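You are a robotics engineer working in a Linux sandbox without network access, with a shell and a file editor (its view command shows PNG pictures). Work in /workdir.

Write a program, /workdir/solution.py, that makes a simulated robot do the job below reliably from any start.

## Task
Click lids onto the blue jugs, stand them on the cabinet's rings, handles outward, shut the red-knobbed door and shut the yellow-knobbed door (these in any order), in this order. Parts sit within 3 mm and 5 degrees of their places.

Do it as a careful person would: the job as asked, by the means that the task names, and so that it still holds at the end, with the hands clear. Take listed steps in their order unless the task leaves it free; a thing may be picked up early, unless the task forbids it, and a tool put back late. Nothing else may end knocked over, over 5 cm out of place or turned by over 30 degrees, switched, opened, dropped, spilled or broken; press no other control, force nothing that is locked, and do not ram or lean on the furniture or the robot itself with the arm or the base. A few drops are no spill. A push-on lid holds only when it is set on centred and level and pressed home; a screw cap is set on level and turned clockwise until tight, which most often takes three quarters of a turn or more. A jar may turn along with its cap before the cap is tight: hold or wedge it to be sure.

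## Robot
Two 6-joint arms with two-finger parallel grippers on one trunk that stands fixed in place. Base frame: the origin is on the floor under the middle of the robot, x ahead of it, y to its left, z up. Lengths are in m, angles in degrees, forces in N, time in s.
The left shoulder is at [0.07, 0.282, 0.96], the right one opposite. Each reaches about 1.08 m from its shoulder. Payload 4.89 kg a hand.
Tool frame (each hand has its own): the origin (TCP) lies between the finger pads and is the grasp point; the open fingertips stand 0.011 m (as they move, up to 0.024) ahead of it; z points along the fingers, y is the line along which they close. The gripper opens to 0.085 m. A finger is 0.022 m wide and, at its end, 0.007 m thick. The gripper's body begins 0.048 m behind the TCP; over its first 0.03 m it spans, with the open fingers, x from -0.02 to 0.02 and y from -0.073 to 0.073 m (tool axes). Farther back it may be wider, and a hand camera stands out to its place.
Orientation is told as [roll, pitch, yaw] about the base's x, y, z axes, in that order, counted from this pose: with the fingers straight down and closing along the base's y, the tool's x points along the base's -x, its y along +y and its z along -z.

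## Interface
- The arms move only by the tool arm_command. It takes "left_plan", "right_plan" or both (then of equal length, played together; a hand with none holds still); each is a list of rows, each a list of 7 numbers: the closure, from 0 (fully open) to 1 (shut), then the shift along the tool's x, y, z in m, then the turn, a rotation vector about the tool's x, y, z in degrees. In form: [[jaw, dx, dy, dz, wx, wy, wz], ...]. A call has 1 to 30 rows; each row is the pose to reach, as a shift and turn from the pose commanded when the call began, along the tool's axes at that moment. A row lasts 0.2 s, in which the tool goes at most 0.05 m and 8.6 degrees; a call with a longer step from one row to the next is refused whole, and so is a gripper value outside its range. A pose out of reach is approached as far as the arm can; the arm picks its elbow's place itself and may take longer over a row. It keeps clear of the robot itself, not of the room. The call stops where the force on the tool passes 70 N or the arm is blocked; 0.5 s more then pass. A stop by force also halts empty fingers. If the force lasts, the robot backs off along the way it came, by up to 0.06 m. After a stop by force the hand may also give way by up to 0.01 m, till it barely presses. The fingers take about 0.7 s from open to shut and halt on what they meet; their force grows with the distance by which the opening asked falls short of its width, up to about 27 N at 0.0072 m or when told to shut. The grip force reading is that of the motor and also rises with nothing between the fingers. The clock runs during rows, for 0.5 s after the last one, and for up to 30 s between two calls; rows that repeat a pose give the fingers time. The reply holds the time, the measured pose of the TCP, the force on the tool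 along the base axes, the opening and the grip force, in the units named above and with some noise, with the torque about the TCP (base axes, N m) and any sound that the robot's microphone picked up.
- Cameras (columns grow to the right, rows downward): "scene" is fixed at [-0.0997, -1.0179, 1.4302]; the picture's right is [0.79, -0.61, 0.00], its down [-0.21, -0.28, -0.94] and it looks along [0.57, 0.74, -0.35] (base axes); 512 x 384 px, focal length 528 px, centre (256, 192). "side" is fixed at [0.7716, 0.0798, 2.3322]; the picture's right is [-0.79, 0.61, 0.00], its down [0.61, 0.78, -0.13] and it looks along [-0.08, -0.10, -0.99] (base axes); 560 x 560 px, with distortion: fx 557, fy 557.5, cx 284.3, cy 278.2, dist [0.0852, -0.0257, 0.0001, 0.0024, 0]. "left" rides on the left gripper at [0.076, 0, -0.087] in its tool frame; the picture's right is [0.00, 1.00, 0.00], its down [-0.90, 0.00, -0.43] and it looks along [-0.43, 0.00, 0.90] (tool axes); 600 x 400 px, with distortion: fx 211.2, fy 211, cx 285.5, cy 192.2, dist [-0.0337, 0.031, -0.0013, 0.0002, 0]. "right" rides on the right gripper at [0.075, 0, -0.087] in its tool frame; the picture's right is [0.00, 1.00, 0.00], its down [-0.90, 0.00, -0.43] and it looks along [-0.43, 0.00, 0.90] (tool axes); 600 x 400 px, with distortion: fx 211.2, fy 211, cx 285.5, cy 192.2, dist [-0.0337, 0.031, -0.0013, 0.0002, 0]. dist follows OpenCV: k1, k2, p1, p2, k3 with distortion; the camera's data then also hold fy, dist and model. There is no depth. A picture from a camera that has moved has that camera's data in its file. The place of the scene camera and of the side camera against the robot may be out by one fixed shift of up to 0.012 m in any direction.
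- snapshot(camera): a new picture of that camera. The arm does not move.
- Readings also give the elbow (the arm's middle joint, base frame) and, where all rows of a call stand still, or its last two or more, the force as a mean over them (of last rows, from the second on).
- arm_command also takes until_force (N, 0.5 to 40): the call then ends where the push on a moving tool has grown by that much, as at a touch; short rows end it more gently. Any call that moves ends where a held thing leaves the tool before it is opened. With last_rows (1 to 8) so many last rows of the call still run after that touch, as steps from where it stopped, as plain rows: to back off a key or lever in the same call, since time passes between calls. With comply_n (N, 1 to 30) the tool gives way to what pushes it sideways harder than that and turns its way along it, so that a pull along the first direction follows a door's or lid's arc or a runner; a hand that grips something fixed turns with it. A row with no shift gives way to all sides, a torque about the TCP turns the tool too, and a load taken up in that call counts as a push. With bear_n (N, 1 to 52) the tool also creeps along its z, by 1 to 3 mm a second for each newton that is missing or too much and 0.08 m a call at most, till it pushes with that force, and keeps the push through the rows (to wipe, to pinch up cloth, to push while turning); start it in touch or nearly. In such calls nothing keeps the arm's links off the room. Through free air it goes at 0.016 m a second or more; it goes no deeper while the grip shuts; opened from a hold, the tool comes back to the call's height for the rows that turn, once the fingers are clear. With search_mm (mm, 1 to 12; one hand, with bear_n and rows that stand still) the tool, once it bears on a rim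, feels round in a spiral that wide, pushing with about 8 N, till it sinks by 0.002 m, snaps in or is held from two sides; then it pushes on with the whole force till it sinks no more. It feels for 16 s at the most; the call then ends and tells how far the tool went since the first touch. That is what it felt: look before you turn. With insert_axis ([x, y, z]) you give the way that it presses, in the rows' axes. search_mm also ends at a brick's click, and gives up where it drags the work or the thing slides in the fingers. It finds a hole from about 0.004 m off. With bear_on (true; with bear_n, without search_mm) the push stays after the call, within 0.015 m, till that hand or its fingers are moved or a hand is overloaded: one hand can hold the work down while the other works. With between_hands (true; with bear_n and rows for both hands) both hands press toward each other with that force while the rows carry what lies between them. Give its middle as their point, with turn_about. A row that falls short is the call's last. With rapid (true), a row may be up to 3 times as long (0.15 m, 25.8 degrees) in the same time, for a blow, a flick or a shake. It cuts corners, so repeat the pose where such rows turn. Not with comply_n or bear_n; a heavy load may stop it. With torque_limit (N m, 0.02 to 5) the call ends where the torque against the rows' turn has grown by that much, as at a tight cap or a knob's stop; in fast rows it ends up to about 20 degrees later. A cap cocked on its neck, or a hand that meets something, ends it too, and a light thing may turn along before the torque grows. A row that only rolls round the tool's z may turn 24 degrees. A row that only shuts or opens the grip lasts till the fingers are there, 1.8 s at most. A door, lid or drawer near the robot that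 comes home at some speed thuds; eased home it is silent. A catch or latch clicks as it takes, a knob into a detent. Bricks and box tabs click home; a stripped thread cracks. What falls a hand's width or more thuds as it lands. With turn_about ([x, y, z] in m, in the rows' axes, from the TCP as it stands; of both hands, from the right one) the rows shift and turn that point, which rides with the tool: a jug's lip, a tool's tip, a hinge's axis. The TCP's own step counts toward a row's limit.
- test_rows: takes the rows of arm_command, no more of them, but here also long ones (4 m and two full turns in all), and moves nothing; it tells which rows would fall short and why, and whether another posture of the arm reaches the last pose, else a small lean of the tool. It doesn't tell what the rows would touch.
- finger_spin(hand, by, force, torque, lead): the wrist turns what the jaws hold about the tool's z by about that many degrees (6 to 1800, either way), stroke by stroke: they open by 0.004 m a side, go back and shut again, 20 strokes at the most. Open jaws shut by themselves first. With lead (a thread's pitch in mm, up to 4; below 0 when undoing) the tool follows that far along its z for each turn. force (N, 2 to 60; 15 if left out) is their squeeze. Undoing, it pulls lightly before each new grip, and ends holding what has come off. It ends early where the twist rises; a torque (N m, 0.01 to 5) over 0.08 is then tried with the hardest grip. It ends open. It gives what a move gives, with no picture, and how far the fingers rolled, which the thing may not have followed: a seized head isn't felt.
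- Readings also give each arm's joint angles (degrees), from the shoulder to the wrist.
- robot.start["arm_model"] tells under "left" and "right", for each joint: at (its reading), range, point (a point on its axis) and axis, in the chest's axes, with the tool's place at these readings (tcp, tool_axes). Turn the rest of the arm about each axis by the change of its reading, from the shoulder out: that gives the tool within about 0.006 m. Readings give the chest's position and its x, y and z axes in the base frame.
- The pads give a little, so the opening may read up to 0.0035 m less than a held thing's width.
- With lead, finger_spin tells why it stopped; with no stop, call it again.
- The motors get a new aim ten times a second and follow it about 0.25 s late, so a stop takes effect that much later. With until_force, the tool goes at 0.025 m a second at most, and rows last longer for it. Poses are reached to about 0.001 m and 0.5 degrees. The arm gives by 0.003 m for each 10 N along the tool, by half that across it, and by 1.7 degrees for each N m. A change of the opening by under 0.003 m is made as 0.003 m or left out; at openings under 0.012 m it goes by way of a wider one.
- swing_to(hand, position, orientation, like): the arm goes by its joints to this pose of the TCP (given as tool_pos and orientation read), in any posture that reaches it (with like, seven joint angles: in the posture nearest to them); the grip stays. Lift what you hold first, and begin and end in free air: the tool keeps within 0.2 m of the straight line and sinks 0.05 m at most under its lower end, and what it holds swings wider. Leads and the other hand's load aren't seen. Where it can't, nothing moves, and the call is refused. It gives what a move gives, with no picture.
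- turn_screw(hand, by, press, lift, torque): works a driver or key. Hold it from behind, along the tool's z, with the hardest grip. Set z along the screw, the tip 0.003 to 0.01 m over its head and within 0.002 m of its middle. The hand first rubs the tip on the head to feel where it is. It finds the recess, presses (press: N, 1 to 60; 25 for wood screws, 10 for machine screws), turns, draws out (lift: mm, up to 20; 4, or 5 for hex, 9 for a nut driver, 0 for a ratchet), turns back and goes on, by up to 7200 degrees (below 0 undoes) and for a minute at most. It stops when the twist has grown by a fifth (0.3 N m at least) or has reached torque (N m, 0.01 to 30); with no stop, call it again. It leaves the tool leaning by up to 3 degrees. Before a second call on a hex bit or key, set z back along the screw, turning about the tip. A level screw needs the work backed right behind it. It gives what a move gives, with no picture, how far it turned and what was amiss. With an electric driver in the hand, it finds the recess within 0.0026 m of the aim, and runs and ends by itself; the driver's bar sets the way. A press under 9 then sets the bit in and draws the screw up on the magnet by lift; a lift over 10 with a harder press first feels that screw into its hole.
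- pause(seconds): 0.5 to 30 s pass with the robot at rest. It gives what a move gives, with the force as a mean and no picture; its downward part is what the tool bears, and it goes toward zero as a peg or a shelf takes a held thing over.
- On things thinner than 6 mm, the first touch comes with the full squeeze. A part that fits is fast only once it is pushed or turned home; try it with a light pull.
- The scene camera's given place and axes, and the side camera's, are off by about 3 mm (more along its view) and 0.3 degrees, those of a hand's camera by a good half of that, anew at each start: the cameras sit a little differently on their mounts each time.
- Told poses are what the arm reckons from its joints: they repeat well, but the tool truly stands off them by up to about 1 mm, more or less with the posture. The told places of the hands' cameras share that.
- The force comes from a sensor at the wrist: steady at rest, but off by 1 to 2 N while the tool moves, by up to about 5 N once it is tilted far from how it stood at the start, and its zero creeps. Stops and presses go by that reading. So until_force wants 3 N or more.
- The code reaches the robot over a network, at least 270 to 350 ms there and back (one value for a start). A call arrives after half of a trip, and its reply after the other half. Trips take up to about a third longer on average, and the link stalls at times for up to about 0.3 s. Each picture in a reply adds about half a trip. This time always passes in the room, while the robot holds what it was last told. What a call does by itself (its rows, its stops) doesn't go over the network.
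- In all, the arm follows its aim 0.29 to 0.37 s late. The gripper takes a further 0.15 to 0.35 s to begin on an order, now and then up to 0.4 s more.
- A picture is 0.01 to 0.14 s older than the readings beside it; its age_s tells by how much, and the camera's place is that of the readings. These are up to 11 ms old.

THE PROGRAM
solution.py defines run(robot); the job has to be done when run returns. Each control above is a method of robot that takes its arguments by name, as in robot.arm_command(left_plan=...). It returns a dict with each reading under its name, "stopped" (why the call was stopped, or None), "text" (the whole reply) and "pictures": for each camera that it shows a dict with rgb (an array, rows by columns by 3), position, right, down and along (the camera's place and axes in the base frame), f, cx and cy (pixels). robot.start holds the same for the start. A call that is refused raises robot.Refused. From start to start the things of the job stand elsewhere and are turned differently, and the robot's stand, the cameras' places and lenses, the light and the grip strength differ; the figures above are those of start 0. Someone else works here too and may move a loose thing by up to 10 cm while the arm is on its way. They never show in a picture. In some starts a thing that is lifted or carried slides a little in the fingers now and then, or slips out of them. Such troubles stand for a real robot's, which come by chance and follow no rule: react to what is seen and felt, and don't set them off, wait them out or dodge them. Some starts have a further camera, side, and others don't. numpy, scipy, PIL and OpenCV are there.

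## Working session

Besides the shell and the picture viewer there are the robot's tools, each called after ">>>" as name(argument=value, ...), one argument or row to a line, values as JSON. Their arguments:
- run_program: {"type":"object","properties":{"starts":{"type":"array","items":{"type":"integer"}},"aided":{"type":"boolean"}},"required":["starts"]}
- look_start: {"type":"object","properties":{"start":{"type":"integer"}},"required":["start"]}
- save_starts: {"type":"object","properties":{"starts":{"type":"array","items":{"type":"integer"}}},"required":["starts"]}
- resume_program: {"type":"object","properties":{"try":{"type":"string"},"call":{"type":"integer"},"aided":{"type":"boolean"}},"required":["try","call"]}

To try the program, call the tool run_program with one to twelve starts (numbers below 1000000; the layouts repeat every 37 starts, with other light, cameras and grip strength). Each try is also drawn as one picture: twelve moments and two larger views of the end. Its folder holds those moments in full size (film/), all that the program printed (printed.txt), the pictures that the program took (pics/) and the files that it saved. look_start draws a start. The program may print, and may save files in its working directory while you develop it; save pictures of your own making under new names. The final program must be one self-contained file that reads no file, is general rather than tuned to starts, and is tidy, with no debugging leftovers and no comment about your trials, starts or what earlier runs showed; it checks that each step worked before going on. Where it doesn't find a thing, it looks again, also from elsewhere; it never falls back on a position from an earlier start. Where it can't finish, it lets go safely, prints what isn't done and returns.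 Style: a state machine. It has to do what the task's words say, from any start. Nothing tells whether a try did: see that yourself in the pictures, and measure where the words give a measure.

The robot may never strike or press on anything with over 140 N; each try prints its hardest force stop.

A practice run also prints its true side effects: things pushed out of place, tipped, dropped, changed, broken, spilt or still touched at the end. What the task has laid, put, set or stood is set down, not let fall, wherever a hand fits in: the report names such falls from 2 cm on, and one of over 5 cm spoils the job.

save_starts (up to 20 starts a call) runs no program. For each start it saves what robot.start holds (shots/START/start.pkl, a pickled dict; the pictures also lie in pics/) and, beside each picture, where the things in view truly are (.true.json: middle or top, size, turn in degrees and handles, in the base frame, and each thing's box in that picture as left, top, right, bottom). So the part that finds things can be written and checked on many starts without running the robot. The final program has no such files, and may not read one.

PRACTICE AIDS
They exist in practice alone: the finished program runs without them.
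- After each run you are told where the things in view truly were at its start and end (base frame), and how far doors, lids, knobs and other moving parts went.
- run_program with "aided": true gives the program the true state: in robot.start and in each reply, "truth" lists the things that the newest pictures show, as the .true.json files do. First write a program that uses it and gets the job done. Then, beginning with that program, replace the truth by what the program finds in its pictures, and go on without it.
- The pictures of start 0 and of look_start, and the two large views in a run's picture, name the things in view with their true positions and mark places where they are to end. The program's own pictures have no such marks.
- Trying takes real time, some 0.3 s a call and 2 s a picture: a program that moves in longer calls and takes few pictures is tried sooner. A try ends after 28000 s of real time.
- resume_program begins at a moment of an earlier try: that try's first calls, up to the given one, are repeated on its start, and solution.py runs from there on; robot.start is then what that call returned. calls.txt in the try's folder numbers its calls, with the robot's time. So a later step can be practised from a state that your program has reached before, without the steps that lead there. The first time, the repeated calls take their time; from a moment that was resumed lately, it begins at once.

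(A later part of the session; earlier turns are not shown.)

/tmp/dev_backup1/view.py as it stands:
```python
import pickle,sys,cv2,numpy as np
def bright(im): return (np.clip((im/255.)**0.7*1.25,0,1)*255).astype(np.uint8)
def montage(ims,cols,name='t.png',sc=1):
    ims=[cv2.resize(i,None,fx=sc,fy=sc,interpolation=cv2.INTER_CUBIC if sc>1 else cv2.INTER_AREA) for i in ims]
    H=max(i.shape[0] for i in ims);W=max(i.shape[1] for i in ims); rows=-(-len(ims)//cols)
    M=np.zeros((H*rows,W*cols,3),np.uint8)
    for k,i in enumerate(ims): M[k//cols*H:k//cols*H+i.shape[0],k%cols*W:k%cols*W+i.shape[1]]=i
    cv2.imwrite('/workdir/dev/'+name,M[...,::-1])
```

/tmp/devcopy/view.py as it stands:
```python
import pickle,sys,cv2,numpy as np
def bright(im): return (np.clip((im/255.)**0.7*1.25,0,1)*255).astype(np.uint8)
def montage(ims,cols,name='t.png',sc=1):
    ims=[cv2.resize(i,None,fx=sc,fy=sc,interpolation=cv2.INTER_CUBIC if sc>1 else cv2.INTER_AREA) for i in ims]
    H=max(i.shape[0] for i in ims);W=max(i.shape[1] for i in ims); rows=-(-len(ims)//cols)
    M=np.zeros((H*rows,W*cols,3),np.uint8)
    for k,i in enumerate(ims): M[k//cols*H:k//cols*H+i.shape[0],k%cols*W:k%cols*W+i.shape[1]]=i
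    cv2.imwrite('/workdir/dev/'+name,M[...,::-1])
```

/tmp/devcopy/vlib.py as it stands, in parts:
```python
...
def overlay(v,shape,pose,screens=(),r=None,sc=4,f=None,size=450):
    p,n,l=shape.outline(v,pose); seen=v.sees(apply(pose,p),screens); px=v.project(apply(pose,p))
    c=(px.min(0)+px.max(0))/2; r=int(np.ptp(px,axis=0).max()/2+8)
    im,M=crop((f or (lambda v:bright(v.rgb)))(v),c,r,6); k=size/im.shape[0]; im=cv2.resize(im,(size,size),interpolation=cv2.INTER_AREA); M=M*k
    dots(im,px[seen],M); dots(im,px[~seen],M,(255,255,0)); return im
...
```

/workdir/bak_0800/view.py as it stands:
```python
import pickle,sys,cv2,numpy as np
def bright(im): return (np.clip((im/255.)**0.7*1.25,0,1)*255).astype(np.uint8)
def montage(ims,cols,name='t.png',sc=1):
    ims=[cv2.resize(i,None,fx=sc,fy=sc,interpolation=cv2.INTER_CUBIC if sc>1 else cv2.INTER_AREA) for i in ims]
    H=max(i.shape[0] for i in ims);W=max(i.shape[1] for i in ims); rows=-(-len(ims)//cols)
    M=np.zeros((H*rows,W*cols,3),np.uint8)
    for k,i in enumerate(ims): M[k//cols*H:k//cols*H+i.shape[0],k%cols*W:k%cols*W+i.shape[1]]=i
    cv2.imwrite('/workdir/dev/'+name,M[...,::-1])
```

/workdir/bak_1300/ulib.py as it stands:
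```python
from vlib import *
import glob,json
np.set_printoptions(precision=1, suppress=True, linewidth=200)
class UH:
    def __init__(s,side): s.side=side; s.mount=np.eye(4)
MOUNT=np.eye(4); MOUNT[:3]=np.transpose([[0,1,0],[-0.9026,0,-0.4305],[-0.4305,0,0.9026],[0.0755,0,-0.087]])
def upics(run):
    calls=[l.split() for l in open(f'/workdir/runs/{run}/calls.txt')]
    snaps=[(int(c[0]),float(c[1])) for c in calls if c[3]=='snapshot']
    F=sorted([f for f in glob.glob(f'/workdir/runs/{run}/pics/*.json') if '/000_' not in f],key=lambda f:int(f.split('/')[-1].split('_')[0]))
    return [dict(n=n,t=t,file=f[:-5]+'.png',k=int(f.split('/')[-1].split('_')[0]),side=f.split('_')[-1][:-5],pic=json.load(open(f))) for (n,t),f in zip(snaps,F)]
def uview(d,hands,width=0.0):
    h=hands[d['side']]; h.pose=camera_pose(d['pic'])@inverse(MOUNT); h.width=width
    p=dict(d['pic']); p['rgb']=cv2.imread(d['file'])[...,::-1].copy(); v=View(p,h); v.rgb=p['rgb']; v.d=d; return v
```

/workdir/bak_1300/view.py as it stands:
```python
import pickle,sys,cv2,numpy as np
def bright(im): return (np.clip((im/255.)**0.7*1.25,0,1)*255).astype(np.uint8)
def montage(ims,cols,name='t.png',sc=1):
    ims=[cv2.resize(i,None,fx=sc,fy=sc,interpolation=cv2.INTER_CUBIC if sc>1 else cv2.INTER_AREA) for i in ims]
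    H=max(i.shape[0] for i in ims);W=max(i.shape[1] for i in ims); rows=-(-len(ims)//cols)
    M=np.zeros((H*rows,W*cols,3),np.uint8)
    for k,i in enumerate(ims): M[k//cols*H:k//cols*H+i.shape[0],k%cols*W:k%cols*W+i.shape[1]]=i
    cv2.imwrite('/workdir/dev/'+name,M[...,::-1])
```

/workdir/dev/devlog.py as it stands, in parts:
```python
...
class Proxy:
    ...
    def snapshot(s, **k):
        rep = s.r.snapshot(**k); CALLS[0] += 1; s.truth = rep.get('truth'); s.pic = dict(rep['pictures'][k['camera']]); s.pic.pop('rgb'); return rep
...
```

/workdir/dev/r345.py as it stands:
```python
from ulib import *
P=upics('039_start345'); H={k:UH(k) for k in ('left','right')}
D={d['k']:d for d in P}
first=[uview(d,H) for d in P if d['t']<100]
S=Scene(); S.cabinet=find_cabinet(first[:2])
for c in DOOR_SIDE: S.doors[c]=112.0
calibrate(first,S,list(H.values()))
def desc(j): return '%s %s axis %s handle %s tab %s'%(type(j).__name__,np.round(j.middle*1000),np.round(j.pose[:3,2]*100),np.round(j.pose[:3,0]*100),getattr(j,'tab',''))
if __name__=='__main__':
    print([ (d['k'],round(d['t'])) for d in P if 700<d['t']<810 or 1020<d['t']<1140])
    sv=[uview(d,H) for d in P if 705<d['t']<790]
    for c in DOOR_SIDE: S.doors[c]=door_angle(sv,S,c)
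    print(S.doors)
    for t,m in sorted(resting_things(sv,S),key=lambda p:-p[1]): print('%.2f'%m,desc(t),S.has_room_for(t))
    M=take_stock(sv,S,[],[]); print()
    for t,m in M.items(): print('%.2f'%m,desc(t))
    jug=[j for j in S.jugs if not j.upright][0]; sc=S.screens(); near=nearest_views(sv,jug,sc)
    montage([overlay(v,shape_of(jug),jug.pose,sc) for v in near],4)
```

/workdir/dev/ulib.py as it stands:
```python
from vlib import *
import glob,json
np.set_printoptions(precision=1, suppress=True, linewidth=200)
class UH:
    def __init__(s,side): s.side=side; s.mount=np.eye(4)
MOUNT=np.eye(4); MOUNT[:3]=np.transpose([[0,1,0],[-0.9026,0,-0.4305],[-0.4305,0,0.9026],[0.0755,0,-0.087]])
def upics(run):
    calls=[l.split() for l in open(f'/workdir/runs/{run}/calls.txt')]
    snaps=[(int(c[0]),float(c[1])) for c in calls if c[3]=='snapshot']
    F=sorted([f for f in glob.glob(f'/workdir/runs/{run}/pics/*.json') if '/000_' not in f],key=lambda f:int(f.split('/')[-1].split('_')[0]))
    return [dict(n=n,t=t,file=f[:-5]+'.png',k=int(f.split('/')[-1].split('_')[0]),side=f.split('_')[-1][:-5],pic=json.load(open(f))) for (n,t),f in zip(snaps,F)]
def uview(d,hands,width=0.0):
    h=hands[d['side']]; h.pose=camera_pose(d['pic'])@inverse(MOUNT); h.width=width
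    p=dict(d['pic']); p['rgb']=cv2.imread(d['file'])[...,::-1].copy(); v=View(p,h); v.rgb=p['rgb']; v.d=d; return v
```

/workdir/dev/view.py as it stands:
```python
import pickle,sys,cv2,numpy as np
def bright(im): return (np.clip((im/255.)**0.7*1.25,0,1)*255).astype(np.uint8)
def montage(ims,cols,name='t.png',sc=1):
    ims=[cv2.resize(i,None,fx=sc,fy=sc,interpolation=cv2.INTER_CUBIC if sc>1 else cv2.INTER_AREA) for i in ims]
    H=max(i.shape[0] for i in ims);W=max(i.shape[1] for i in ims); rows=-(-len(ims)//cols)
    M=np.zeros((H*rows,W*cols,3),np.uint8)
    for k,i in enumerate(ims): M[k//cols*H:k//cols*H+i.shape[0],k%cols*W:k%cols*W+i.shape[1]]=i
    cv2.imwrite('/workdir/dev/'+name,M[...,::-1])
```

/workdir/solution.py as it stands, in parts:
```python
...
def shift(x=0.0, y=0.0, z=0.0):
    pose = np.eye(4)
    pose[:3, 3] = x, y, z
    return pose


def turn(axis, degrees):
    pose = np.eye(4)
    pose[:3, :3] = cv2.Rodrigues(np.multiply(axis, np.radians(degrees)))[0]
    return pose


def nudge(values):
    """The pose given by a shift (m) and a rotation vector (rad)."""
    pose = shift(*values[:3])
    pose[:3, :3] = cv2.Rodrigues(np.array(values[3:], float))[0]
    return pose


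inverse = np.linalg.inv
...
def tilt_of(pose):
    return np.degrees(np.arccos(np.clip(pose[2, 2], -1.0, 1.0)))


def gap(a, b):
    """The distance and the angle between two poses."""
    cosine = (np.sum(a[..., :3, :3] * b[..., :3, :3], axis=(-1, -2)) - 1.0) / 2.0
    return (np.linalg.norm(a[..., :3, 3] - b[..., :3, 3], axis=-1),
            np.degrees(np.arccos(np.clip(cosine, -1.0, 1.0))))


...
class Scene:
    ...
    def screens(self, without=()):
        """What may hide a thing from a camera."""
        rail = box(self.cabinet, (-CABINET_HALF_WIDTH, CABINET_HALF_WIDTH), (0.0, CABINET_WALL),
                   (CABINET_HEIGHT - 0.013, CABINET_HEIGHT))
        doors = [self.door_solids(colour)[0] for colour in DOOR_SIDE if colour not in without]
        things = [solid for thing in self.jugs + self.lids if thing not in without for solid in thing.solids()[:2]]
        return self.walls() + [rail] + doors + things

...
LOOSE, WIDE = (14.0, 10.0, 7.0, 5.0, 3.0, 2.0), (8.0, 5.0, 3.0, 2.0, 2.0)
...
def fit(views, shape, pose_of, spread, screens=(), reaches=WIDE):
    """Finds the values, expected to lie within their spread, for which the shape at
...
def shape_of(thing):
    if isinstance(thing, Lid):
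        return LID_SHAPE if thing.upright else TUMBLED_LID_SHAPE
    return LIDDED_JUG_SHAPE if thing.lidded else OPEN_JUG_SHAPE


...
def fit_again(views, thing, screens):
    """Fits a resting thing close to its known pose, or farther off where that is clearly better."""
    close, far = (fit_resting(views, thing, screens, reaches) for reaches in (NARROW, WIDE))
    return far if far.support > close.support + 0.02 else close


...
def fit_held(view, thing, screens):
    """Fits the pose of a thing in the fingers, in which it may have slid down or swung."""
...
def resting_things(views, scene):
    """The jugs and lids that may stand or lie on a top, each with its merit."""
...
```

```bash
cd /workdir/dev; cat > r345c.py <<'E'
from r345 import *
sv=[uview(d,H) for d in P if 655<d['t']<672]
a,b,c=sv; h=uview(D[314],H,0.023)
for v,k in ((a,305),(b,308),(c,311)): pass
sv=[uview(D[k],H,0.055) for k in (305,308,311)]
best=max(((m,t) for t,m in resting_things(sv,S) if isinstance(t,Jug) and t.upright),key=lambda p:p[0]); jug=best[1]; print(best[0],desc(jug))
sc=S.screens()
jug.pose=fit_again(sv[:2],jug,sc).pose
held=inverse(sv[2].tool)@jug.pose; jug.pose=h.tool@held
f=fit_held(h,jug,sc); print('fit_held %.2f'%f.support,f.count,gap(inverse(f.pose)@h.tool,inverse(held)),tilt_of(f.pose))
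ims=[overlay(h,shape_of(jug),f.pose,sc)]
res=[]
for swung in (-40,-30,-20,-10,0,10,20,30,40):
    hh=turn(Y,swung)@held
    g=fit([h],shape_of(jug),lambda values,_: shift(z=values[6]-0.002)@h.tool@nudge(values[:6])@hh,(0.0007,0.001,0.0007,0.015,0.06,0.015,0.004),sc,WIDE)
    print(swung,'%.2f'%g.support,g.count,'tilt %.1f'%tilt_of(g.pose),np.round(g.values[6]*1000,1)); res.append(g)
g=max(res,key=lambda g:g.support); ims.append(overlay(h,shape_of(jug),g.pose,sc))
montage(ims,2)
E
python3 r345c.py; grep -n "    def refuges" -A22 /workdir/solution.py; sed -n 790,825p /workdir/solution.py
```

```text
0.7256331159449001 Jug [650. -77. 796.] axis [  0.   0. 100.] handle [ 94. -35.   0.] tab -84.0
fit_held 0.68 137 (np.float64(0.0033543652861768845), np.float64(18.064751442924006)) 17.84197719154341
-40 0.05 75 tilt 39.9 -0.2
-30 0.05 101 tilt 28.8 -1.4
-20 0.13 140 tilt 14.7 -5.0
-10 0.14 144 tilt 7.3 1.2
0 0.66 136 tilt 16.9 4.5
10 0.68 137 tilt 17.8 5.1
20 0.70 132 tilt 18.5 0.8
30 0.70 133 tilt 19.3 1.3
40 0.56 132 tilt 20.7 -4.2
1033:    def refuges(self, hand, grasp):
1034-        """The free poses that a hand can leave its load in, the nearest first."""
1035-        thing = hand.load
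1036-        choices = [self.spots(thing)]
1037-        if self.scene.rests(replace(thing, pose=thing.left[-1])):
1038-            choices.append((thing.left[-1][None], [0.0]))
1039-        if isinstance(thing, Jug):
1040-            poses, costs = self.spots(thing, upright=False)
1041-            choices.append((poses, costs + 3.0))
1042-        poses, costs = (np.concatenate(column) for column in zip(*choices))
1043-        distance, angle = gap(poses, thing.pose)
1044-        costs = costs + self.prices(hand, thing, [grasp], poses)[:, 0] + 4.0 * distance + angle / 200
1045-        for strayed in (other for other in self.scene.jugs + self.scene.lids if other.missed and other is not thing):
1046-            costs += 1.5 * (gap(poses, strayed.pose)[0] < 0.2)
1047-        for index in np.argsort(costs)[:12]:
1048-            if costs[index] < np.inf and self.route(hand, hand.holding(self.way_out(poses[index])[-1])):
1049-                yield poses[index]
1050-
1051-    def present_space(self, hand):
1052-        """The free space of a hand as it is now, with its load."""
1053-        if hand.load is None:
1054-            return self.space(hand, hand.width, parked=False)
1055-        return self.space(hand, hand.width, moved(hand.held, hand.load.spheres()), (hand.load,), parked=False)
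        return [raised, shift(*-self.SHELF_WAY * self.scene.cabinet[:3, 1]) @ raised]

    def prices(self, hand, thing, grasps, poses, without=()):
        """For each pose and grasp, the cost of taking or leaving the thing there; inf if it can't be done."""
        poses = np.reshape(poses, (-1, 4, 4))
        clear = np.reshape([self.way_out(pose)[-1] for pose in poses], (-1, 4, 4))
        tools = np.reshape([grasp.tool for grasp in grasps], (-1, 4, 4))
        held = poses[:, None] @ tools
        room = np.full(held.shape[:2], 0.06)
        for opening in {grasp.opening for grasp in grasps}:
            space = self.space(hand, opening, without=(thing, *without))
            for passed in (held, clear[:, None] @ tools, held @ shift(z=-self.WAY_IN),
                           held @ shift(z=-self.WAY_IN / 2)):
                left = (room > self.LEAST_ROOM) & [grasp.opening == opening for grasp in grasps]
                room[left] = np.minimum(room[left], space.clearance(passed[left], isinstance(thing, Jug)))
        angles = hand.kinematics.solve(held.reshape(-1, 4, 4))[0].reshape(*room.shape, 6)
        strain = np.maximum(35.0 - angles[..., 2], 0.0) / 30 + np.maximum(abs(angles[..., 5]) - 150, 0.0) / 20
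        own = [grasp.cost / 2 + 0.4 * thing.failures[hand, grasp.kind] for grasp in grasps]
        middles = apply(poses, [apply(inverse(thing.pose), thing.middle)])
        levers = abs(np.sum(np.cross(middles - held[..., :3, 3], Z) * held[..., :3, 1], axis=-1))
        sway = np.maximum(levers - 0.025, 0.0) * [30.0 * (grasp.kind in ('tab', 'flat')) for grasp in grasps]
        return np.where(room > self.LEAST_ROOM, own + strain + sway + np.maximum(0.025 - room, 0.0) * 50, np.inf)

    def spots(self, thing, upright=True):
        """Free poses on the board and on the table to leave a thing in, and what each costs."""
        scene = self.scene
        if upright:
            places = ([(x, -0.085, 0.0) for x in RING_SPOTS[:, 0]]
                      + [(s * x, y, 0.3) for s in (1, -1) for x in (0.3, 0.37, 0.49, 0.56)
                         for y in (-0.125, -0.06, 0.01, 0.08)])
            turns = [(heading,) for heading in range(-180, 180, 30)]
            feet = circle(JUG_FOOT_RADIUS + 0.012, 0.0, 8)
        else:
            places = [(s * x, y, 0.3) for s in (1, -1) for x in (0.32, 0.52, 0.55, 0.62)
                      for y in (-0.1, -0.06, 0.0, 0.08)]
            turns = list(itertools.product(range(-180, 180, 15), ('left', 'right')))
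```

View /workdir/dev/t.png

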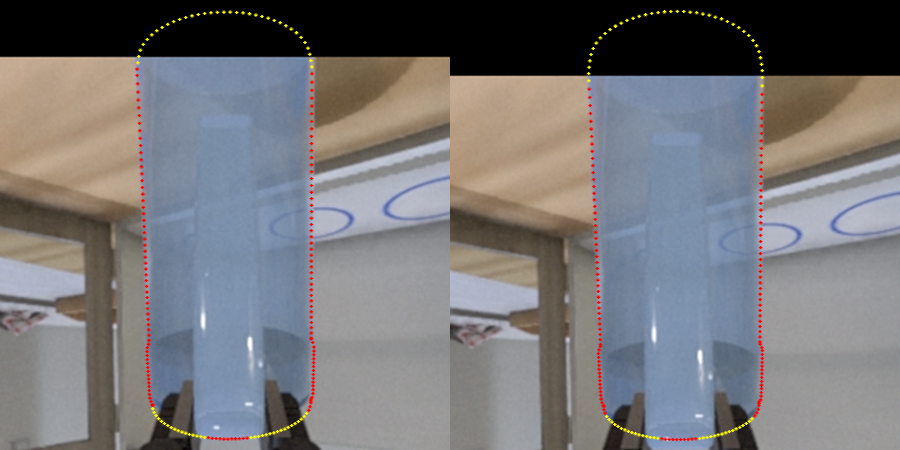

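```bash
cd /workdir; mkdir -p bak_1910; cp dev/p[1-7]_*.py solution.py bak_1910/
cat > solution.py <<'E'
import numpy as np
def run(robot):
    s=robot.start
    print({k:s[k] for k in ('time','right_tool_pos','right_orientation','right_gripper_width','right_ft_force','right_ft_torque') if k in s})
    for cam in ('right','scene'):
        r=robot.snapshot(camera=cam)
        for t in r.get('truth',[]):
            if 'jug' in str(t.get('name')) and 'cab' not in str(t.get('name')): print(cam,{k:v for k,v in t.items() if k!='box'})
E
grep -n "    def go" -A22 bak_1910/solution.py; grep -n "    def feel" -A14 bak_1910/solution.py; grep -n "    def way_back" -A16 bak_1910/solution.py
```

```text
1206:    def go(self, goal, speed=0.2, tolerance=0.002):
1207-        """Moves straight through free air, easing in and out."""
1208-        for _ in range(3):
1209-            distance, angle = gap(self.aim, goal)
1210-            rows = max(7.5 * distance / speed, angle / 5.3 * max(1.0, 0.12 / speed), 2.0)
1211-            calls = int(np.ceil(rows / (self.ROWS - 1)))
1212-            parts = np.linspace(0.0, 1.0, int(np.ceil(rows / calls)) + 1)[1:]
1213-            for end in along(self.aim, goal, np.arange(1, calls + 1) / calls):
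1214-                stopped = self.send([*along(self.aim, end, parts ** 2 * (3.0 - 2.0 * parts)), end])
1215-                if stopped:
1216-                    raise Trouble(f'the {self.side} arm was stopped: {stopped}')
1217-            distance, angle = gap(self.pose, goal)
1218-            if distance < tolerance and angle < 1.0:
1219-                return
1220-            self.aim = self.pose
1221-        if distance > 0.005 or angle > 3.0:
1222-            raise Shortfall(f'the {self.side} arm fell short of a pose')
1223-
1224-    def follow(self, way):
1225-        """Goes through the way points; False if there are none."""
1226-        for pose in way or ():
1227-            self.go(pose, 0.22 if self.load is None else 0.15)
1228-        return bool(way)
1230:    def feel(self, goal, force, step=0.005):
1231-        """Moves straight and slowly until it meets that much force; returns the way that is left."""
1232-        line = between(self.aim, goal, step, 1.0)
1233-        for first in range(0, len(line), self.ROWS):
1234-            if self.send(line[first:first + self.ROWS], until_force=force):
1235-                break
1236-        return gap(self.pose, goal)[0]
1237-
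1238-    def grip(self, opening):
1239-        if opening != self.opening:
1240-            self.opening = opening
1241-            self.send([self.aim])
1242-
1243-    def press_down(self, sound, limit):
1244-        """Pushes down in small steps up to a force; True if the sound was heard."""
1068:    def way_back(self, hand):
1069-        """The end of the short straight move that best frees a hand; None where it is free."""
1070-        space, pose = self.present_space(hand), hand.aim
1071-        if space.clearance(pose[None])[0] > 0.015:
1072-            return None
1073-        ways = [-pose[:3, 2], Z, unit(Z - pose[:3, 2]), -self.scene.cabinet[:3, 1],
1074-                unit(hand.kinematics.base - pose[:3, 3])]
1075-        ends = [shift(*0.05 * way) @ pose for way in ways]
1076-        rooms = [space.line_room(pose, end)[1] for end in ends]
1077-        return ends[np.argmax([3.0 * room.min() + room.mean() for room in rooms])]
1078-
1079-    def viewpoints(self, hand, points, distance, tilt, heading=None, near=None, without=()):
1080-        """Tool poses from which the camera sees the points from about that distance, tilt (from
1081-        straight down) and heading, the best first."""
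1082-        ray = turn(Y, -self.VIEW_RAY)[:3, 2]
1083-        choices = np.array(list(itertools.product(range(-180, 180, 15), range(0, 71, 14), (1.0, 1.3))))
1084-        poses = np.array([hand_pose(points.mean(axis=0), way, slant - self.VIEW_RAY)
```

>>> resume_program(
  try="039_start345",
  call=277,
  aided=true,
)

```text
start 345: the program ran to its end; ended at 689 s after 2 calls; force stops 0; side effects: blue jug is still touched; picture: runs/040_start345/film.png
truly, at the start (base frame, m): small blue jug middle [0.475, 0.304, 0.796], turned -150.0 degrees; small blue jug middle [0.396, 0.147, 0.796], turned 72.0 degrees; small blue jug middle [0.874, -0.375, 0.796], turned -51.0 degrees; blue lid middle [0.552, 0.004, 0.745], turned 13.0 degrees; blue lid middle [0.627, -0.101, 0.745], turned -35.0 degrees; blue lid middle [0.716, -0.189, 0.745], turned 5.0 degrees; red-knobbed door middle [0.491, 0.08, 0.851], turned to 112.0 degrees (shut 0.0, open 120.0); yellow-knobbed door middle [0.808, -0.237, 0.851], turned to 112.0 degrees (shut 0.0, open 120.0); jug cabinet middle [0.765, 0.037, 0.849], turned -45.0 degrees; pine board middle [0.704, -0.025, 0.722], turned -45.0 degrees; bottle cap middle [0.983, 0.219, 0.918], turned -45.0 degrees; plastic cup middle [0.764, 0.382, 0.76], turned -55.0 degrees
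truly, at the end (base frame, m): small blue jug middle [0.475, 0.302, 0.796], turned -150.0 degrees; small blue jug middle [0.669, -0.217, 0.788], turned -47.0 degrees; small blue jug middle [0.873, -0.374, 0.796], turned -51.0 degrees; blue lid middle [0.484, 0.286, 0.873], turned 10.0 degrees; blue lid middle [0.727, -0.163, 0.795], turned 160.0 degrees; blue lid middle [0.887, -0.363, 0.873], turned 10.0 degrees; red-knobbed door middle [0.491, 0.08, 0.851], turned to 112.0 degrees (shut 0.0, open 120.0); yellow-knobbed door middle [0.808, -0.237, 0.851], turned to 112.0 degrees (shut 0.0, open 120.0); pine board middle [0.704, -0.025, 0.722], turned -45.0 degrees; jug cabinet middle [0.765, 0.037, 0.849], turned -45.0 degrees; teal gift box right front ear middle [0.71, -0.211, 0.453], turned to 0.0 degrees (shut 90.0, open 0.0); teal gift box right outer wall middle [0.77, -0.152, 0.453], turned to 0.0 degrees (shut 90.0, open 0.0); teal gift box front wall middle [0.613, -0.116, 0.453], turned to 0.0 degrees (shut 90.0, open 0.0); teal gift box middle [0.673, -0.055, 0.453], turned -45.0 degrees
truly, parts that move: red-knobbed door turns from 0 (shut) to 120 (open) degrees: 112 at the start, 112 to 112 on the way, 112 at the end; yellow-knobbed door turns from 0 (shut) to 120 (open) degrees: 112 at the start, 112 to 112 on the way, 112 at the end; left glass door turns from 0 (shut) to 95 (open) degrees: 0 at the start, 0 to 0 on the way, 0 at the end; teal gift box right front ear turns from 90 (shut) to 0 (open) degrees: 0 at the start, 0 to 0 on the way, 0 at the end; teal gift box right outer wall turns from 90 (shut) to 0 (open) degrees: 0 at the start, 0 to 0 on the way, 0 at the end; teal gift box right wall top turns from 90 (shut) to 0 (open) degrees: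 0 at the start, 0 to 0 on the way, 0 at the end; teal gift box right inner wall turns from 90 (shut) to 0 (open) degrees: 0 at the start, 0 to 0 on the way, 0 at the end; teal gift box front wall turns from 90 (shut) to 0 (open) degrees: 0 at the start, 0 to 0 on the way, 0 at the end
{'time': 687.4, 'right_tool_pos': [0.676, -0.2118, 0.8712], 'right_orientation': [5.2, -82.9, 39.9], 'right_gripper_width': 0.0213, 'right_ft_force': [-0.5, -2.2, -0.3], 'right_ft_torque': [-0.05, -0.09, 0.14]}
right {'name': 'small blue jug', 'centre': [0.475, 0.302, 0.796], 'size': [0.09, 0.135, 0.147], 'yaw': -150.0, 'tilt': 0, 'foot_top_z': [0.722, 0.869], 'handles': [[0.445, 0.356, 0.815]]}
right {'name': 'small blue jug', 'centre': [0.669, -0.217, 0.788], 'size': [0.09, 0.135, 0.147], 'yaw': -47.0, 'tilt': 72, 'foot_top_z': [0.702, 0.875], 'handles': [[0.669, -0.217, 0.853]]}
right {'name': 'small blue jug', 'centre': [0.873, -0.374, 0.796], 'size': [0.09, 0.135, 0.147], 'yaw': -51.0, 'tilt': 0, 'foot_top_z': [0.722, 0.869], 'handles': [[0.825, -0.413, 0.815]]}
scene {'name': 'small blue jug', 'centre': [0.475, 0.302, 0.796], 'size': [0.09, 0.135, 0.147], 'yaw': -150.0, 'tilt': 0, 'foot_top_z': [0.722, 0.869], 'handles': [[0.445, 0.356, 0.815]]}
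scene {'name': 'small blue jug', 'centre': [0.669, -0.217, 0.788], 'size': [0.09, 0.135, 0.147], 'yaw': -47.0, 'tilt': 72, 'foot_top_z': [0.702, 0.875], 'handles': [[0.669, -0.217, 0.853]]}
scene {'name': 'small blue jug', 'centre': [0.873, -0.374, 0.796], 'size': [0.09, 0.135, 0.147], 'yaw': -51.0, 'tilt': 0, 'foot_top_z': [0.722, 0.869], 'handles': [[0.825, -0.413, 0.815]]}
```

```bash
cd /workdir; cp bak_1910/solution.py solution.py; ls runs/040_start345/pics runs/040_start345/film; cd dev; python3 - <<'E'
from view import *
import glob,cv2
F=sorted(glob.glob('/workdir/runs/040_start345/pics/*.png'))[-2:]
ims=[bright(cv2.imread(f)[...,::-1].copy()) for f in F]; print(F)
montage(ims,2,sc=1.5)
E
```

```text
runs/040_start345/film:
00_0s.png
01_29s.png
02_59s.png
03_85s.png
04_136s.png
05_178s.png
06_222s.png
07_300s.png
08_374s.png
09_477s.png
10_592s.png
11_689s.png

runs/040_start345/pics:
321_right.json
321_right.png
322_scene.json
322_scene.png
['/workdir/runs/040_start345/pics/321_right.png', '/workdir/runs/040_start345/pics/322_scene.png']
```

View /workdir/dev/t.png

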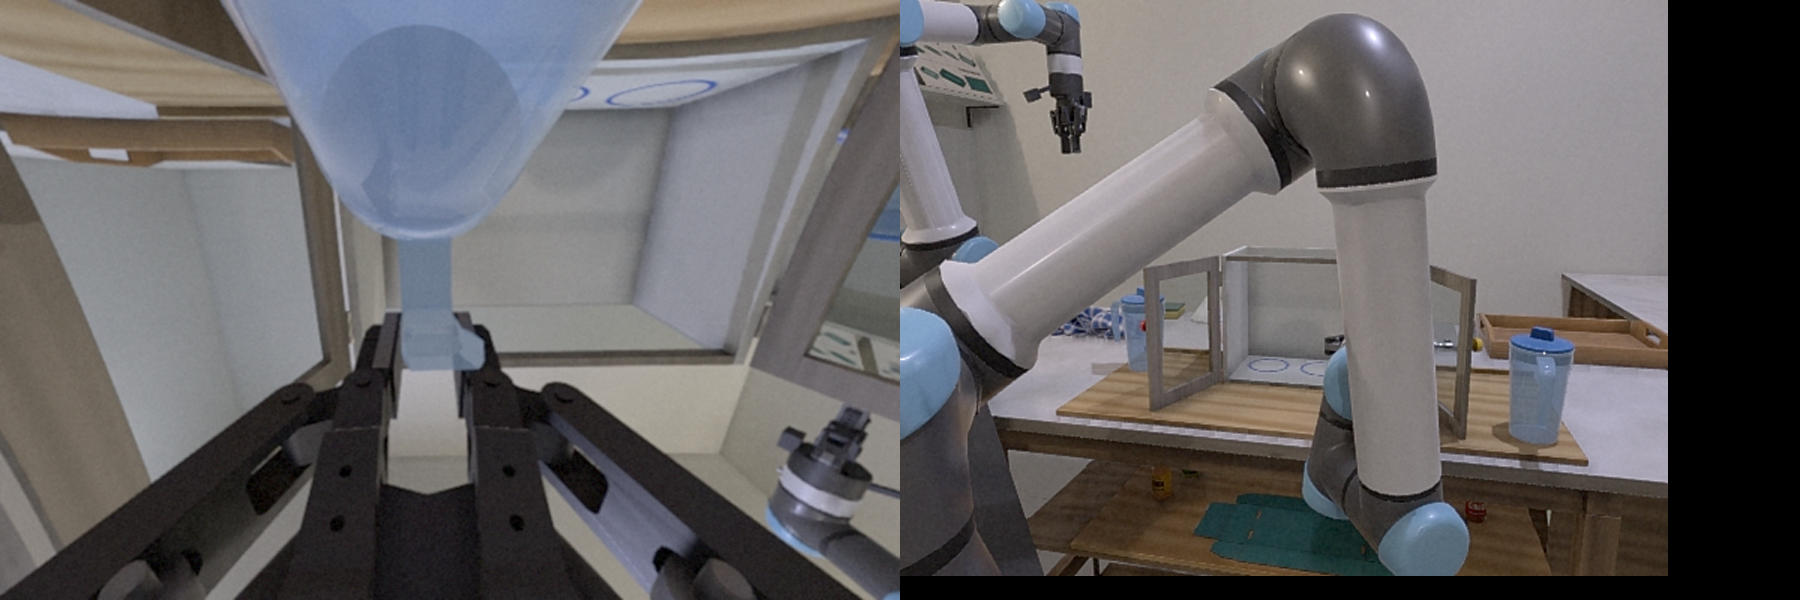

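```bash
cd /workdir/runs; for r in 017 018 022 026 029 035 036 037 038 039; do for d in ${r}_start*; do grep -hE "jug has (shifted|slipped)|swung|load is not seen|fingers are empty|does not come down" $d/printed.txt | cut -c1-110 | sed "s/^/$d: /"; done; done; ls -d 017* 018* 022* 026* 029* 035* 038* 039* | wc -l; sed -n 2202,2313p /workdir/solution.py; cat /workdir/dev/devr.sh /workdir/dev/shim.py /workdir/dev/dev.sh
```

```text
026_start309: carry: the jug has slipped out of the fingers
026_start309: carry: the jug has slipped out of the fingers
026_start309: carry: the load is not seen in the fingers
026_start309: shelve: the jug does not come down onto its ring
035_start323: take: the jug has slipped out of the fingers
036_start401: take: the load is not seen in the fingers
036_start404: take: the load is not seen in the fingers
036_start404: take: the load is not seen in the fingers
036_start404: take: the load is not seen in the fingers
038_start331: take: the jug has slipped out of the fingers
039_start345: take: the jug has shifted in the fingers and needs a new grip
84
    def carry(self):
        hand, thing, target, onto = self.move.hand, self.move.thing, self.move.target, self.move.onto
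        self.travel(hand, hand.holding(self.planner.way_out(target)[-1]))
        self.check_hold()
        if self.planner.prices(hand, thing, [self.true_grasp()], target, (onto,))[0, 0] == np.inf:
            raise Trouble('the load has swung too far in the fingers')
        if onto is not None:
            return self.seat_lid
        return self.shelve if self.scene.inside(target[:3, 3]) else self.set_down

    def set_down(self):
        hand, thing = self.move.hand, self.move.thing
        self.lower(self.move.target)
        self.let_go()
        thing.pose = self.move.target
        if isinstance(thing, Lid):
            thing.upright = True
            thing.missed = self.move.grasp.kind != 'tab'
        if thing.missed:
            return self.recover
        self.locate(thing, [self.look(hand)])
        return self.choose

    def seat_lid(self):
        """Finds the jug's mouth past the lid and lets the lid down into it, a little aside where it meets the rim."""
        hand, jug, heading = self.move.hand, self.move.onto, heading_of(self.move.target[:3, 0])
        jug.failures[hand, 'seat'] += 1

        def over_seat(height, aside=(0.0, 0.0, 0.0)):
            return hand.holding(standing(*jug.pose[:3, 3] + (LID_SEAT + height) * Z, heading) @ shift(*aside))

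        mouth_points = apply(jug.pose, circle(JUG_RIM_RADIUS, JUG_HEIGHT, 16))
        views = self.look_from(hand, self.planner.past_load(self.check_hold(), mouth_points))
        if views:
            self.locate(jug, views)
        self.travel(hand, over_seat(Planner.SEAT_LIFT))
        self.locate(jug, views + [self.check_hold()])
        if not self.scene.steady(jug):
            raise Trouble('the jug stands too near an edge')
        for aside in self.SEAT_OFFSETS:
            hand.go(over_seat(0.026, aside), 0.05, tolerance=0.0007)
            if hand.feel(over_seat(-0.004, aside), 4.0, 0.0015) < 0.015:
                return self.press_lid
        hand.go(over_seat(Planner.SEAT_LIFT), 0.06)
        raise Trouble("the lid does not go into the jug's mouth")

    def press_lid(self):
        """Presses the lid home; without a snap, a lift tells whether it holds."""
        hand, lid, jug = self.move.hand, self.move.thing, self.move.onto
        snapped = hand.press_down('snap', 36.0)
        seated = hand.aim
        lidded = replace(jug, tab=wrap(heading_of(lid.pose[:3, 0]) - heading_of(jug.pose[:3, 0])))
        if not snapped:
            hand.go(shift(z=Planner.SEAT_LIFT) @ seated, 0.06)
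            views, screens = [self.look(hand)], self.scene.screens((jug,))
            lifted = replace(lidded, pose=shift(z=Planner.SEAT_LIFT) @ jug.pose)
            if fit_resting(views, jug, screens).support > fit_resting(views, lifted, screens).support:
                raise Trouble('the lid has not clicked on')
            hand.feel(seated, 4.0, 0.002)
        jug.tab, jug.clicked = lidded.tab, True
        self.scene.lids.remove(lid)
        self.let_go()
        self.locate(jug, [self.look(hand)])
        return self.choose

    def shelve(self):
        """Takes the jug into the cabinet and stands it on its ring as the camera sees that."""
        hand = self.move.hand
        raised, outside = self.planner.way_out(self.move.target)
        hand.go(hand.holding(outside), 0.08)
        if hand.feel(hand.holding(raised), 6.0) > 0.008:
            raise Trouble('the jug met something on its way into the cabinet')
        self.lower(self.ring_as_seen(self.check_hold()))
        hand.load = None
        self.tries['slide'] = 0
        return self.centre

    def centre(self):
        """Frees the jug to see how its foot stands in the ring, and slides it until it is in the middle."""
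        hand, jug = self.move.hand, self.move.thing
        hand.grip(self.move.grasp.opening)
        view = self.look(hand)
        ring = self.ring_as_seen(view)
        offset = foot_offset(view, ring)
        if offset is not None and np.hypot(*offset) > self.CENTRED and self.tries['slide'] < 5:
            self.tries['slide'] += 1
            hand.grip(0.0)
            hand.feel(shift(*-ring[:3, :2] @ offset) @ hand.aim, 8.0, 0.001)
            return self.centre
        self.let_go()
        jug.pose = ring
        self.locate(jug, [self.look(hand)])
        if offset is not None and gap(jug.pose, ring)[0] < 0.007:
            jug.pose[:3, 3] = apply(self.move.target, (*offset, 0.0))
        jug.failures['ring'] += 1
        jug.placed = self.on_ring(jug)
        return self.choose if gap(ring, self.move.target)[0] < 0.005 else self.survey

    def inspect(self):
        """Makes sure from above, before the doors are shut, that every jug stands on its ring."""
        scene, views = self.scene, []
        self.move = None
        tops = np.concatenate([apply(jug.pose, [(r, 0.0, JUG_HEIGHT) for r in (-0.04, 0.08)]) for jug in scene.jugs])
        for hand in self.hands:
            hand.grip(0.0)
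            views += self.look_from(hand, self.planner.viewpoints(hand, tops, 0.28, 0.0, without=scene.jugs))
        for jug in scene.jugs if views else ():
            self.locate(jug, views)
            jug.placed = self.on_ring(jug)
        return self.shut_door if all(jug.placed for jug in scene.jugs) else self.choose

    def open_door(self):
#!/bin/bash
cd /workdir/dev; echo "SHIM_START = $1; SHIM_STOP = ${2:-0}" > /tmp/shimcfg.py; ./mk.sh p[1-7]_*.py devlog.py /tmp/shimcfg.py shim.py


# ---- DEV SHIM for resumed runs
_run0 = run
def run(robot):
    global T0; T0 = time.time()
    robot.start['pictures'] = {c: robot.snapshot(camera=c)['pictures'][c] for c in ('left', 'right')}
    J = Job(Proxy(robot))
    for h in J.hands:
        if h.pose[2, 3] < 1.12: h.opening = 0.0; h.go(shift(z=1.12 - h.pose[2, 3]) @ h.pose)
        robot.start.update({k: v for k, v in h.readings.items() if k.startswith(h.side)})
    robot.start['pictures'] = {c: robot.snapshot(camera=c)['pictures'][c] for c in ('left', 'right')}
    _run0(robot)
_choose = Job.choose
def choose(s):
    if SHIM_STOP and len(s.scene.lids) == 3 and all(l.upright for l in s.scene.lids) and s.tries['move']: log('ALL UPRIGHT'); return None
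    return _choose(s)
choose.__name__ = 'choose'; Job.choose = choose
#!/bin/bash
cd /workdir/dev; ./mk.sh p[1-7]_*.py devlog.py
```

```bash
cd /workdir; sed -n 1128,1205p solution.py; sed -n 1243,1258p solution.py; grep -n "^class Grasp" -B2 -A75 solution.py; sed -n 778,790p solution.py; sed -n 825,850p solution.py; sed -n 363,373p solution.py
```

```text
                                   + abs(joints[:, 5]).max() / 300, hand, poses))
        return [sweep[1:] for sweep in sorted(sweeps, key=lambda sweep: sweep[0])]


# -------------------------------------------------------------------------------- driving the arms


class Trouble(Exception):
    """A step did not work out."""


class Shortfall(Trouble):
    """An arm came only part of the way to a pose."""


class Hand:
    """One arm with its gripper and camera: sends poses as rows and keeps the newest readings."""

    ROWS = 30

    def __init__(self, robot, side, readings, chest):
        self.robot, self.side, self.readings = robot, side, readings
        self.kinematics = Kinematics(robot.start['arm_model'][side], chest)
        self.outward = np.sign(self.kinematics.base[1])
        self.park = hand_pose(self.kinematics.base + [0.36, 0.14 * self.outward, 0.24], 15.0 * self.outward)
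        self.eye = apply(inverse(self.pose), robot.start['pictures'][side]['position'])
        self.mount = np.eye(4)  # how the camera stands off its told pose
        self.aim = self.pose
        self.opening = FULL_OPENING
        self.heard = ''
        self.load = None
        self.held = None  # the load's pose in the tool's frame

    @property
    def pose(self):
        pose = shift(*self.readings[self.side + '_tool_pos'])
        angles = self.readings[self.side + '_orientation']
        pose[:3, :3] = Rotation.from_euler('xyz', angles, degrees=True).as_matrix()
        return pose @ FINGERS_DOWN

    @property
    def parked(self):
        return gap(self.pose, self.park)[0] < 0.01

    @property
    def width(self):
        return self.readings[self.side + '_gripper_width']

    @property
    def force(self):
        return np.array(self.readings[self.side + '_ft_force'])

    def holding(self, pose):
        """The tool's pose that brings the load to a pose."""
        return pose @ inverse(self.held)

    def look(self):
        return View(self.robot.snapshot(camera=self.side)['pictures'][self.side], self)

    def send(self, poses, **options):
        """Plays the poses as the rows of one call; returns why it stopped early, if it did."""
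        steps = inverse(self.aim) @ np.array(poses)
        turns = Rotation.from_matrix(steps[:, :3, :3]).as_rotvec(degrees=True)
        closure = np.full(len(steps), np.clip(1.0 - self.opening / FULL_OPENING, 0.0, 1.0))
        plan = {self.side + '_plan': np.c_[closure, steps[:, :3, 3], turns].tolist()}
        try:
            reply = self.robot.arm_command(**plan, **options)
        except self.robot.Refused as refusal:
            raise Trouble(f'the {self.side} arm refused a move: {refusal}') from refusal
        self.readings.update(reply)
        self.heard = ' '.join(line for line in reply['text'].splitlines() if line.startswith('heard'))
        self.aim = self.pose if reply['stopped'] or 'out of reach' in reply['text'] else poses[-1]
        if self.load is not None:
            self.load.pose = self.pose @ self.held
            if 'left the tool' in (reply['stopped'] or ''):
                raise Trouble(f'the {self.load.name} has slipped out of the fingers')
        return reply['stopped']

    def press_down(self, sound, limit):
        """Pushes down in small steps up to a force; True if the sound was heard."""
        start = self.aim
        self.send([start] * 2)
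        slack = self.force[2]
        for depth in np.arange(0.003, 0.03, 0.003):
            stopped = self.send([shift(z=-depth) @ start] * 3)
            if stopped or sound in self.heard or self.force[2] - slack > limit:
                break
        heard = sound in self.heard
        self.go(shift(z=min(self.pose[2, 3] - start[2, 3], 0.0)) @ start, 0.06)
        return heard


# ------------------------------------------------------------------------------------------ seeing

653-
654-@dataclass(eq=False)
655:class Grasp:
656-    kind: str
657-    tool: np.ndarray  # the tool's pose in the thing's frame
658-    opening: float  # of the fingers on their way in and out
659-    width: float  # of what they close on
660-    cost: float
661-
662-
663-def over_tab(heading, lean):
664-    """The tool's pose in a lid's frame, with the fingertips just over the lid's top."""
665-    sine, cosine = np.sin(np.radians(lean)), np.cos(np.radians(lean))
666-    height = 0.030 + 0.011 * abs(sine) + tip_reach(TAB_WIDTH) * cosine
667-    return turn(Z, heading) @ hand_pose((-0.017 * sine, 0.0, height), 0.0, lean)
668-
669-
670-def tab_grasps(seat=np.eye(4)):
671-    return [Grasp('tab', seat @ over_tab(heading, lean), 0.04, TAB_WIDTH, (lean / 40) ** 2 + 0.2 * (lean < 0))
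672-            for heading, lean in itertools.product((0, 180), (0, 15, -15, 28, -28, 40))]
673-
674-
675-def edge_grasps(azimuth):
676-    """Pinches of a tumbled or hemmed-in lid by a hand that comes from an azimuth: of its tab, however
677-    that is turned, over its top and bottom, or on its wall."""
678-    grasps, askew = [], abs(np.sin(np.radians(2 * azimuth)))
679-    for roll in (0, 180):
680-        grasps += [Grasp('stub', over_tab(azimuth + 180, lean) @ turn(Z, roll), 0.052, TAB_WIDTH, 1.0 + 0.5 * askew)
681-                   for lean in (15, 28, 40, 60, 85)]
682-        tips = hand_pose((LID_RADIUS - 0.016, 0.0, LID_FLANGE / 2), 180.0, 90.0, 90.0 + roll)
683-        grasps.append(Grasp('edge', turn(Z, azimuth) @ tips @ shift(z=-tip_reach(LID_FLANGE)), 0.055, LID_FLANGE, 1.0))
684-        for side, (lean, x, z) in itertools.product((1, -1), ((125, -0.012, 0.007), (155, -0.004, 0.011))):
685-            tips = hand_pose((x, side * (LID_PLUG_RADIUS - 0.002), z), 180.0, lean, roll)
686-            grasps.append(Grasp('wall', turn(Z, azimuth) @ tips @ shift(z=-tip_reach(0.0)), 0.03, 0.005, 2.0))
687-    return grasps
688-
689-
690-def handle_grasps():
691-    """Pinches of the handle's two edges at its bend, where the jug can't swing between the pads."""
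692-    return [Grasp('shelve' if lean > 50 else 'handle',
693-                  hand_pose((0.074, 0.0, 0.133), 180.0, lean, roll) @ shift(z=-0.001 - 0.003 * (lean < 50)),
694-                  0.042, HANDLE_WIDTH, abs(lean - 65) / 30 if lean > 50 else 0.4)
695-            for lean, roll in [(65, 0), (55, 0), (73, 0), (40, 0), (25, 0), (10, 0), (25, 180), (10, 180)]]
696-
697-
698-def clear_of_jug(grasps):
699-    """Those of the grasps in which the hand has room beside the jug that it takes."""
700-    solids, kept = Jug(np.eye(4)).solids(), []
701-    for grasp in grasps:
702-        spheres = np.r_[HAND_SPHERES, finger_spheres(FULL_OPENING)] if grasp.kind == 'body' else HAND_SPHERES
703-        if clearance_of(apply(grasp.tool[None], spheres[:, :3]), spheres[:, 3], solids)[0] > -0.002:
704-            kept.append(grasp)
705-    return kept
706-
707-
708-@functools.cache
709-def rim_grasps():
710-    grasps = []
711-    for azimuth, way, lean in itertools.product((60, 90, 120, 150, 210, 240, 270, 300), (90, -90),
712-                                                (0, 15, -15, 30, -30, 45, -45)):
713-        depth = 0.010 / np.cos(np.radians(lean)) + 0.0055 * abs(np.tan(np.radians(lean)))
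714-        tool = (turn(Z, azimuth) @ hand_pose((0.0435, 0.0, JUG_HEIGHT - 0.009), way, lean)
715-                @ shift(z=depth - tip_reach(0.0)))
716-        grasps.append(Grasp('rim', tool, 0.03, 0.007, 0.8 + (lean / 45) ** 2 / 2 + 0.4 * (120 < azimuth < 240)))
717-    return grasps
718-
719-
720-@functools.cache
721-def flat_grasps():
722-    """Pinches of the handle's inner and outer face, from beside the jug."""
723-    grasps = []
724-    for side, roll, lean in itertools.product((1, -1), (0, 180), (148, 135, 120, 105, 90, 75, 60, 45, 35)):
725-        sine, cosine = np.sin(np.radians(lean)), abs(np.cos(np.radians(lean)))
726-        tool = hand_pose((0.0815, -side * 0.006, 0.092), side * -90.0, lean, roll)
727-        tool = tool @ shift(z=-tip_reach(HANDLE_THICKNESS) - 0.0077 * cosine / sine)
728-        grasps.append(Grasp('flat', tool, 0.032, HANDLE_THICKNESS, 0.9 + abs(lean - 60) / 150))
729-    return grasps
730-
        """The free space of a hand; the other one counts as parked or as where it is."""
        other = next(h for h in self.hands if h is not hand)
        solids = self.scene.solids(without) + other.kinematics.solids(other.park if parked else other.pose)
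        return Space(hand.kinematics, solids, self.trunk, opening, load)

    def way_out(self, pose):
        """The poses that a thing passes on its straight ways up from where it rests."""
        if pose[2, 3] > self.scene.cabinet[2, 3] + 0.1:
            return [shift(z=self.SEAT_LIFT) @ pose]
        if not self.scene.inside(pose[:3, 3]):
            return [shift(z=self.LIFT) @ pose]
        raised = shift(z=self.SHELF_LIFT) @ pose
        return [raised, shift(*-self.SHELF_WAY * self.scene.cabinet[:3, 1]) @ raised]
            turns = list(itertools.product(range(-180, 180, 15), ('left', 'right')))
            feet = [(r, 0.0, h) for r in (0.0, 0.095) for h in (-0.01, JUG_HEIGHT + 0.01)]
        poses, costs = [], []
        for (x, y, cost), turned in itertools.product(places, turns):
            top = scene.top_under(apply(scene.cabinet, (x, y, 0.0)))
            pose = scene.cabinet @ (standing if upright else lying)(x, y, top - scene.cabinet[2, 3], *turned)
            corners = apply(pose, feet)
            if np.all(scene.top_under(corners) == top) and scene.local(corners)[:, 1].min() > TABLE_EDGE + 0.02:
                poses.append(pose)
                costs.append(cost)
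        poses, spheres = np.array(poses), thing.spheres()
        solids = [solid for solid in scene.solids((thing,)) + self.trunk if not solid.support]
        room = clearance_of(apply(poses, spheres[:, :3]), spheres[:, 3], solids)
        costs = np.array(costs) + (0.06 - room) * 10
        good = room > Space.MARGIN
        for pose in [thing.pose, *thing.left]:
            distance, angle = gap(poses, pose)
            good &= (distance > 0.03) | (angle > 20.0)
        return poses[good], costs[good]

    def transfers(self, thing, poses, rest, choice=None):
        """The transfers that take a thing to one of the poses, given what each pose costs afterward."""
        poses, rest = poses[np.isfinite(rest)], rest[np.isfinite(rest)]
        distance, angle = gap(poses, thing.pose)
        moves = []
        for hand in self.hands if len(poses) else ():
    def steady(self, jug):
        """Whether a jug stands well away from the board's edge, so that it can be pressed on."""
        tops = self.top_under(apply(jug.pose, circle(0.02, 0.0, 8)))
        return jug.upright and tilt_of(jug.pose) < 3.0 and np.ptp(tops) == 0.0

    def walls(self):
        frame, wide, inner = self.cabinet, CABINET_HALF_WIDTH, CABINET_HALF_WIDTH - CABINET_WALL
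        depth, height = (0.0, CABINET_DEPTH), (0.0, CABINET_HEIGHT)
        return [box(frame, (-wide, -inner), depth, height), box(frame, (inner, wide), depth, height),
                box(frame, (-wide, wide), (CABINET_DEPTH - 0.008, CABINET_DEPTH), height)]
```

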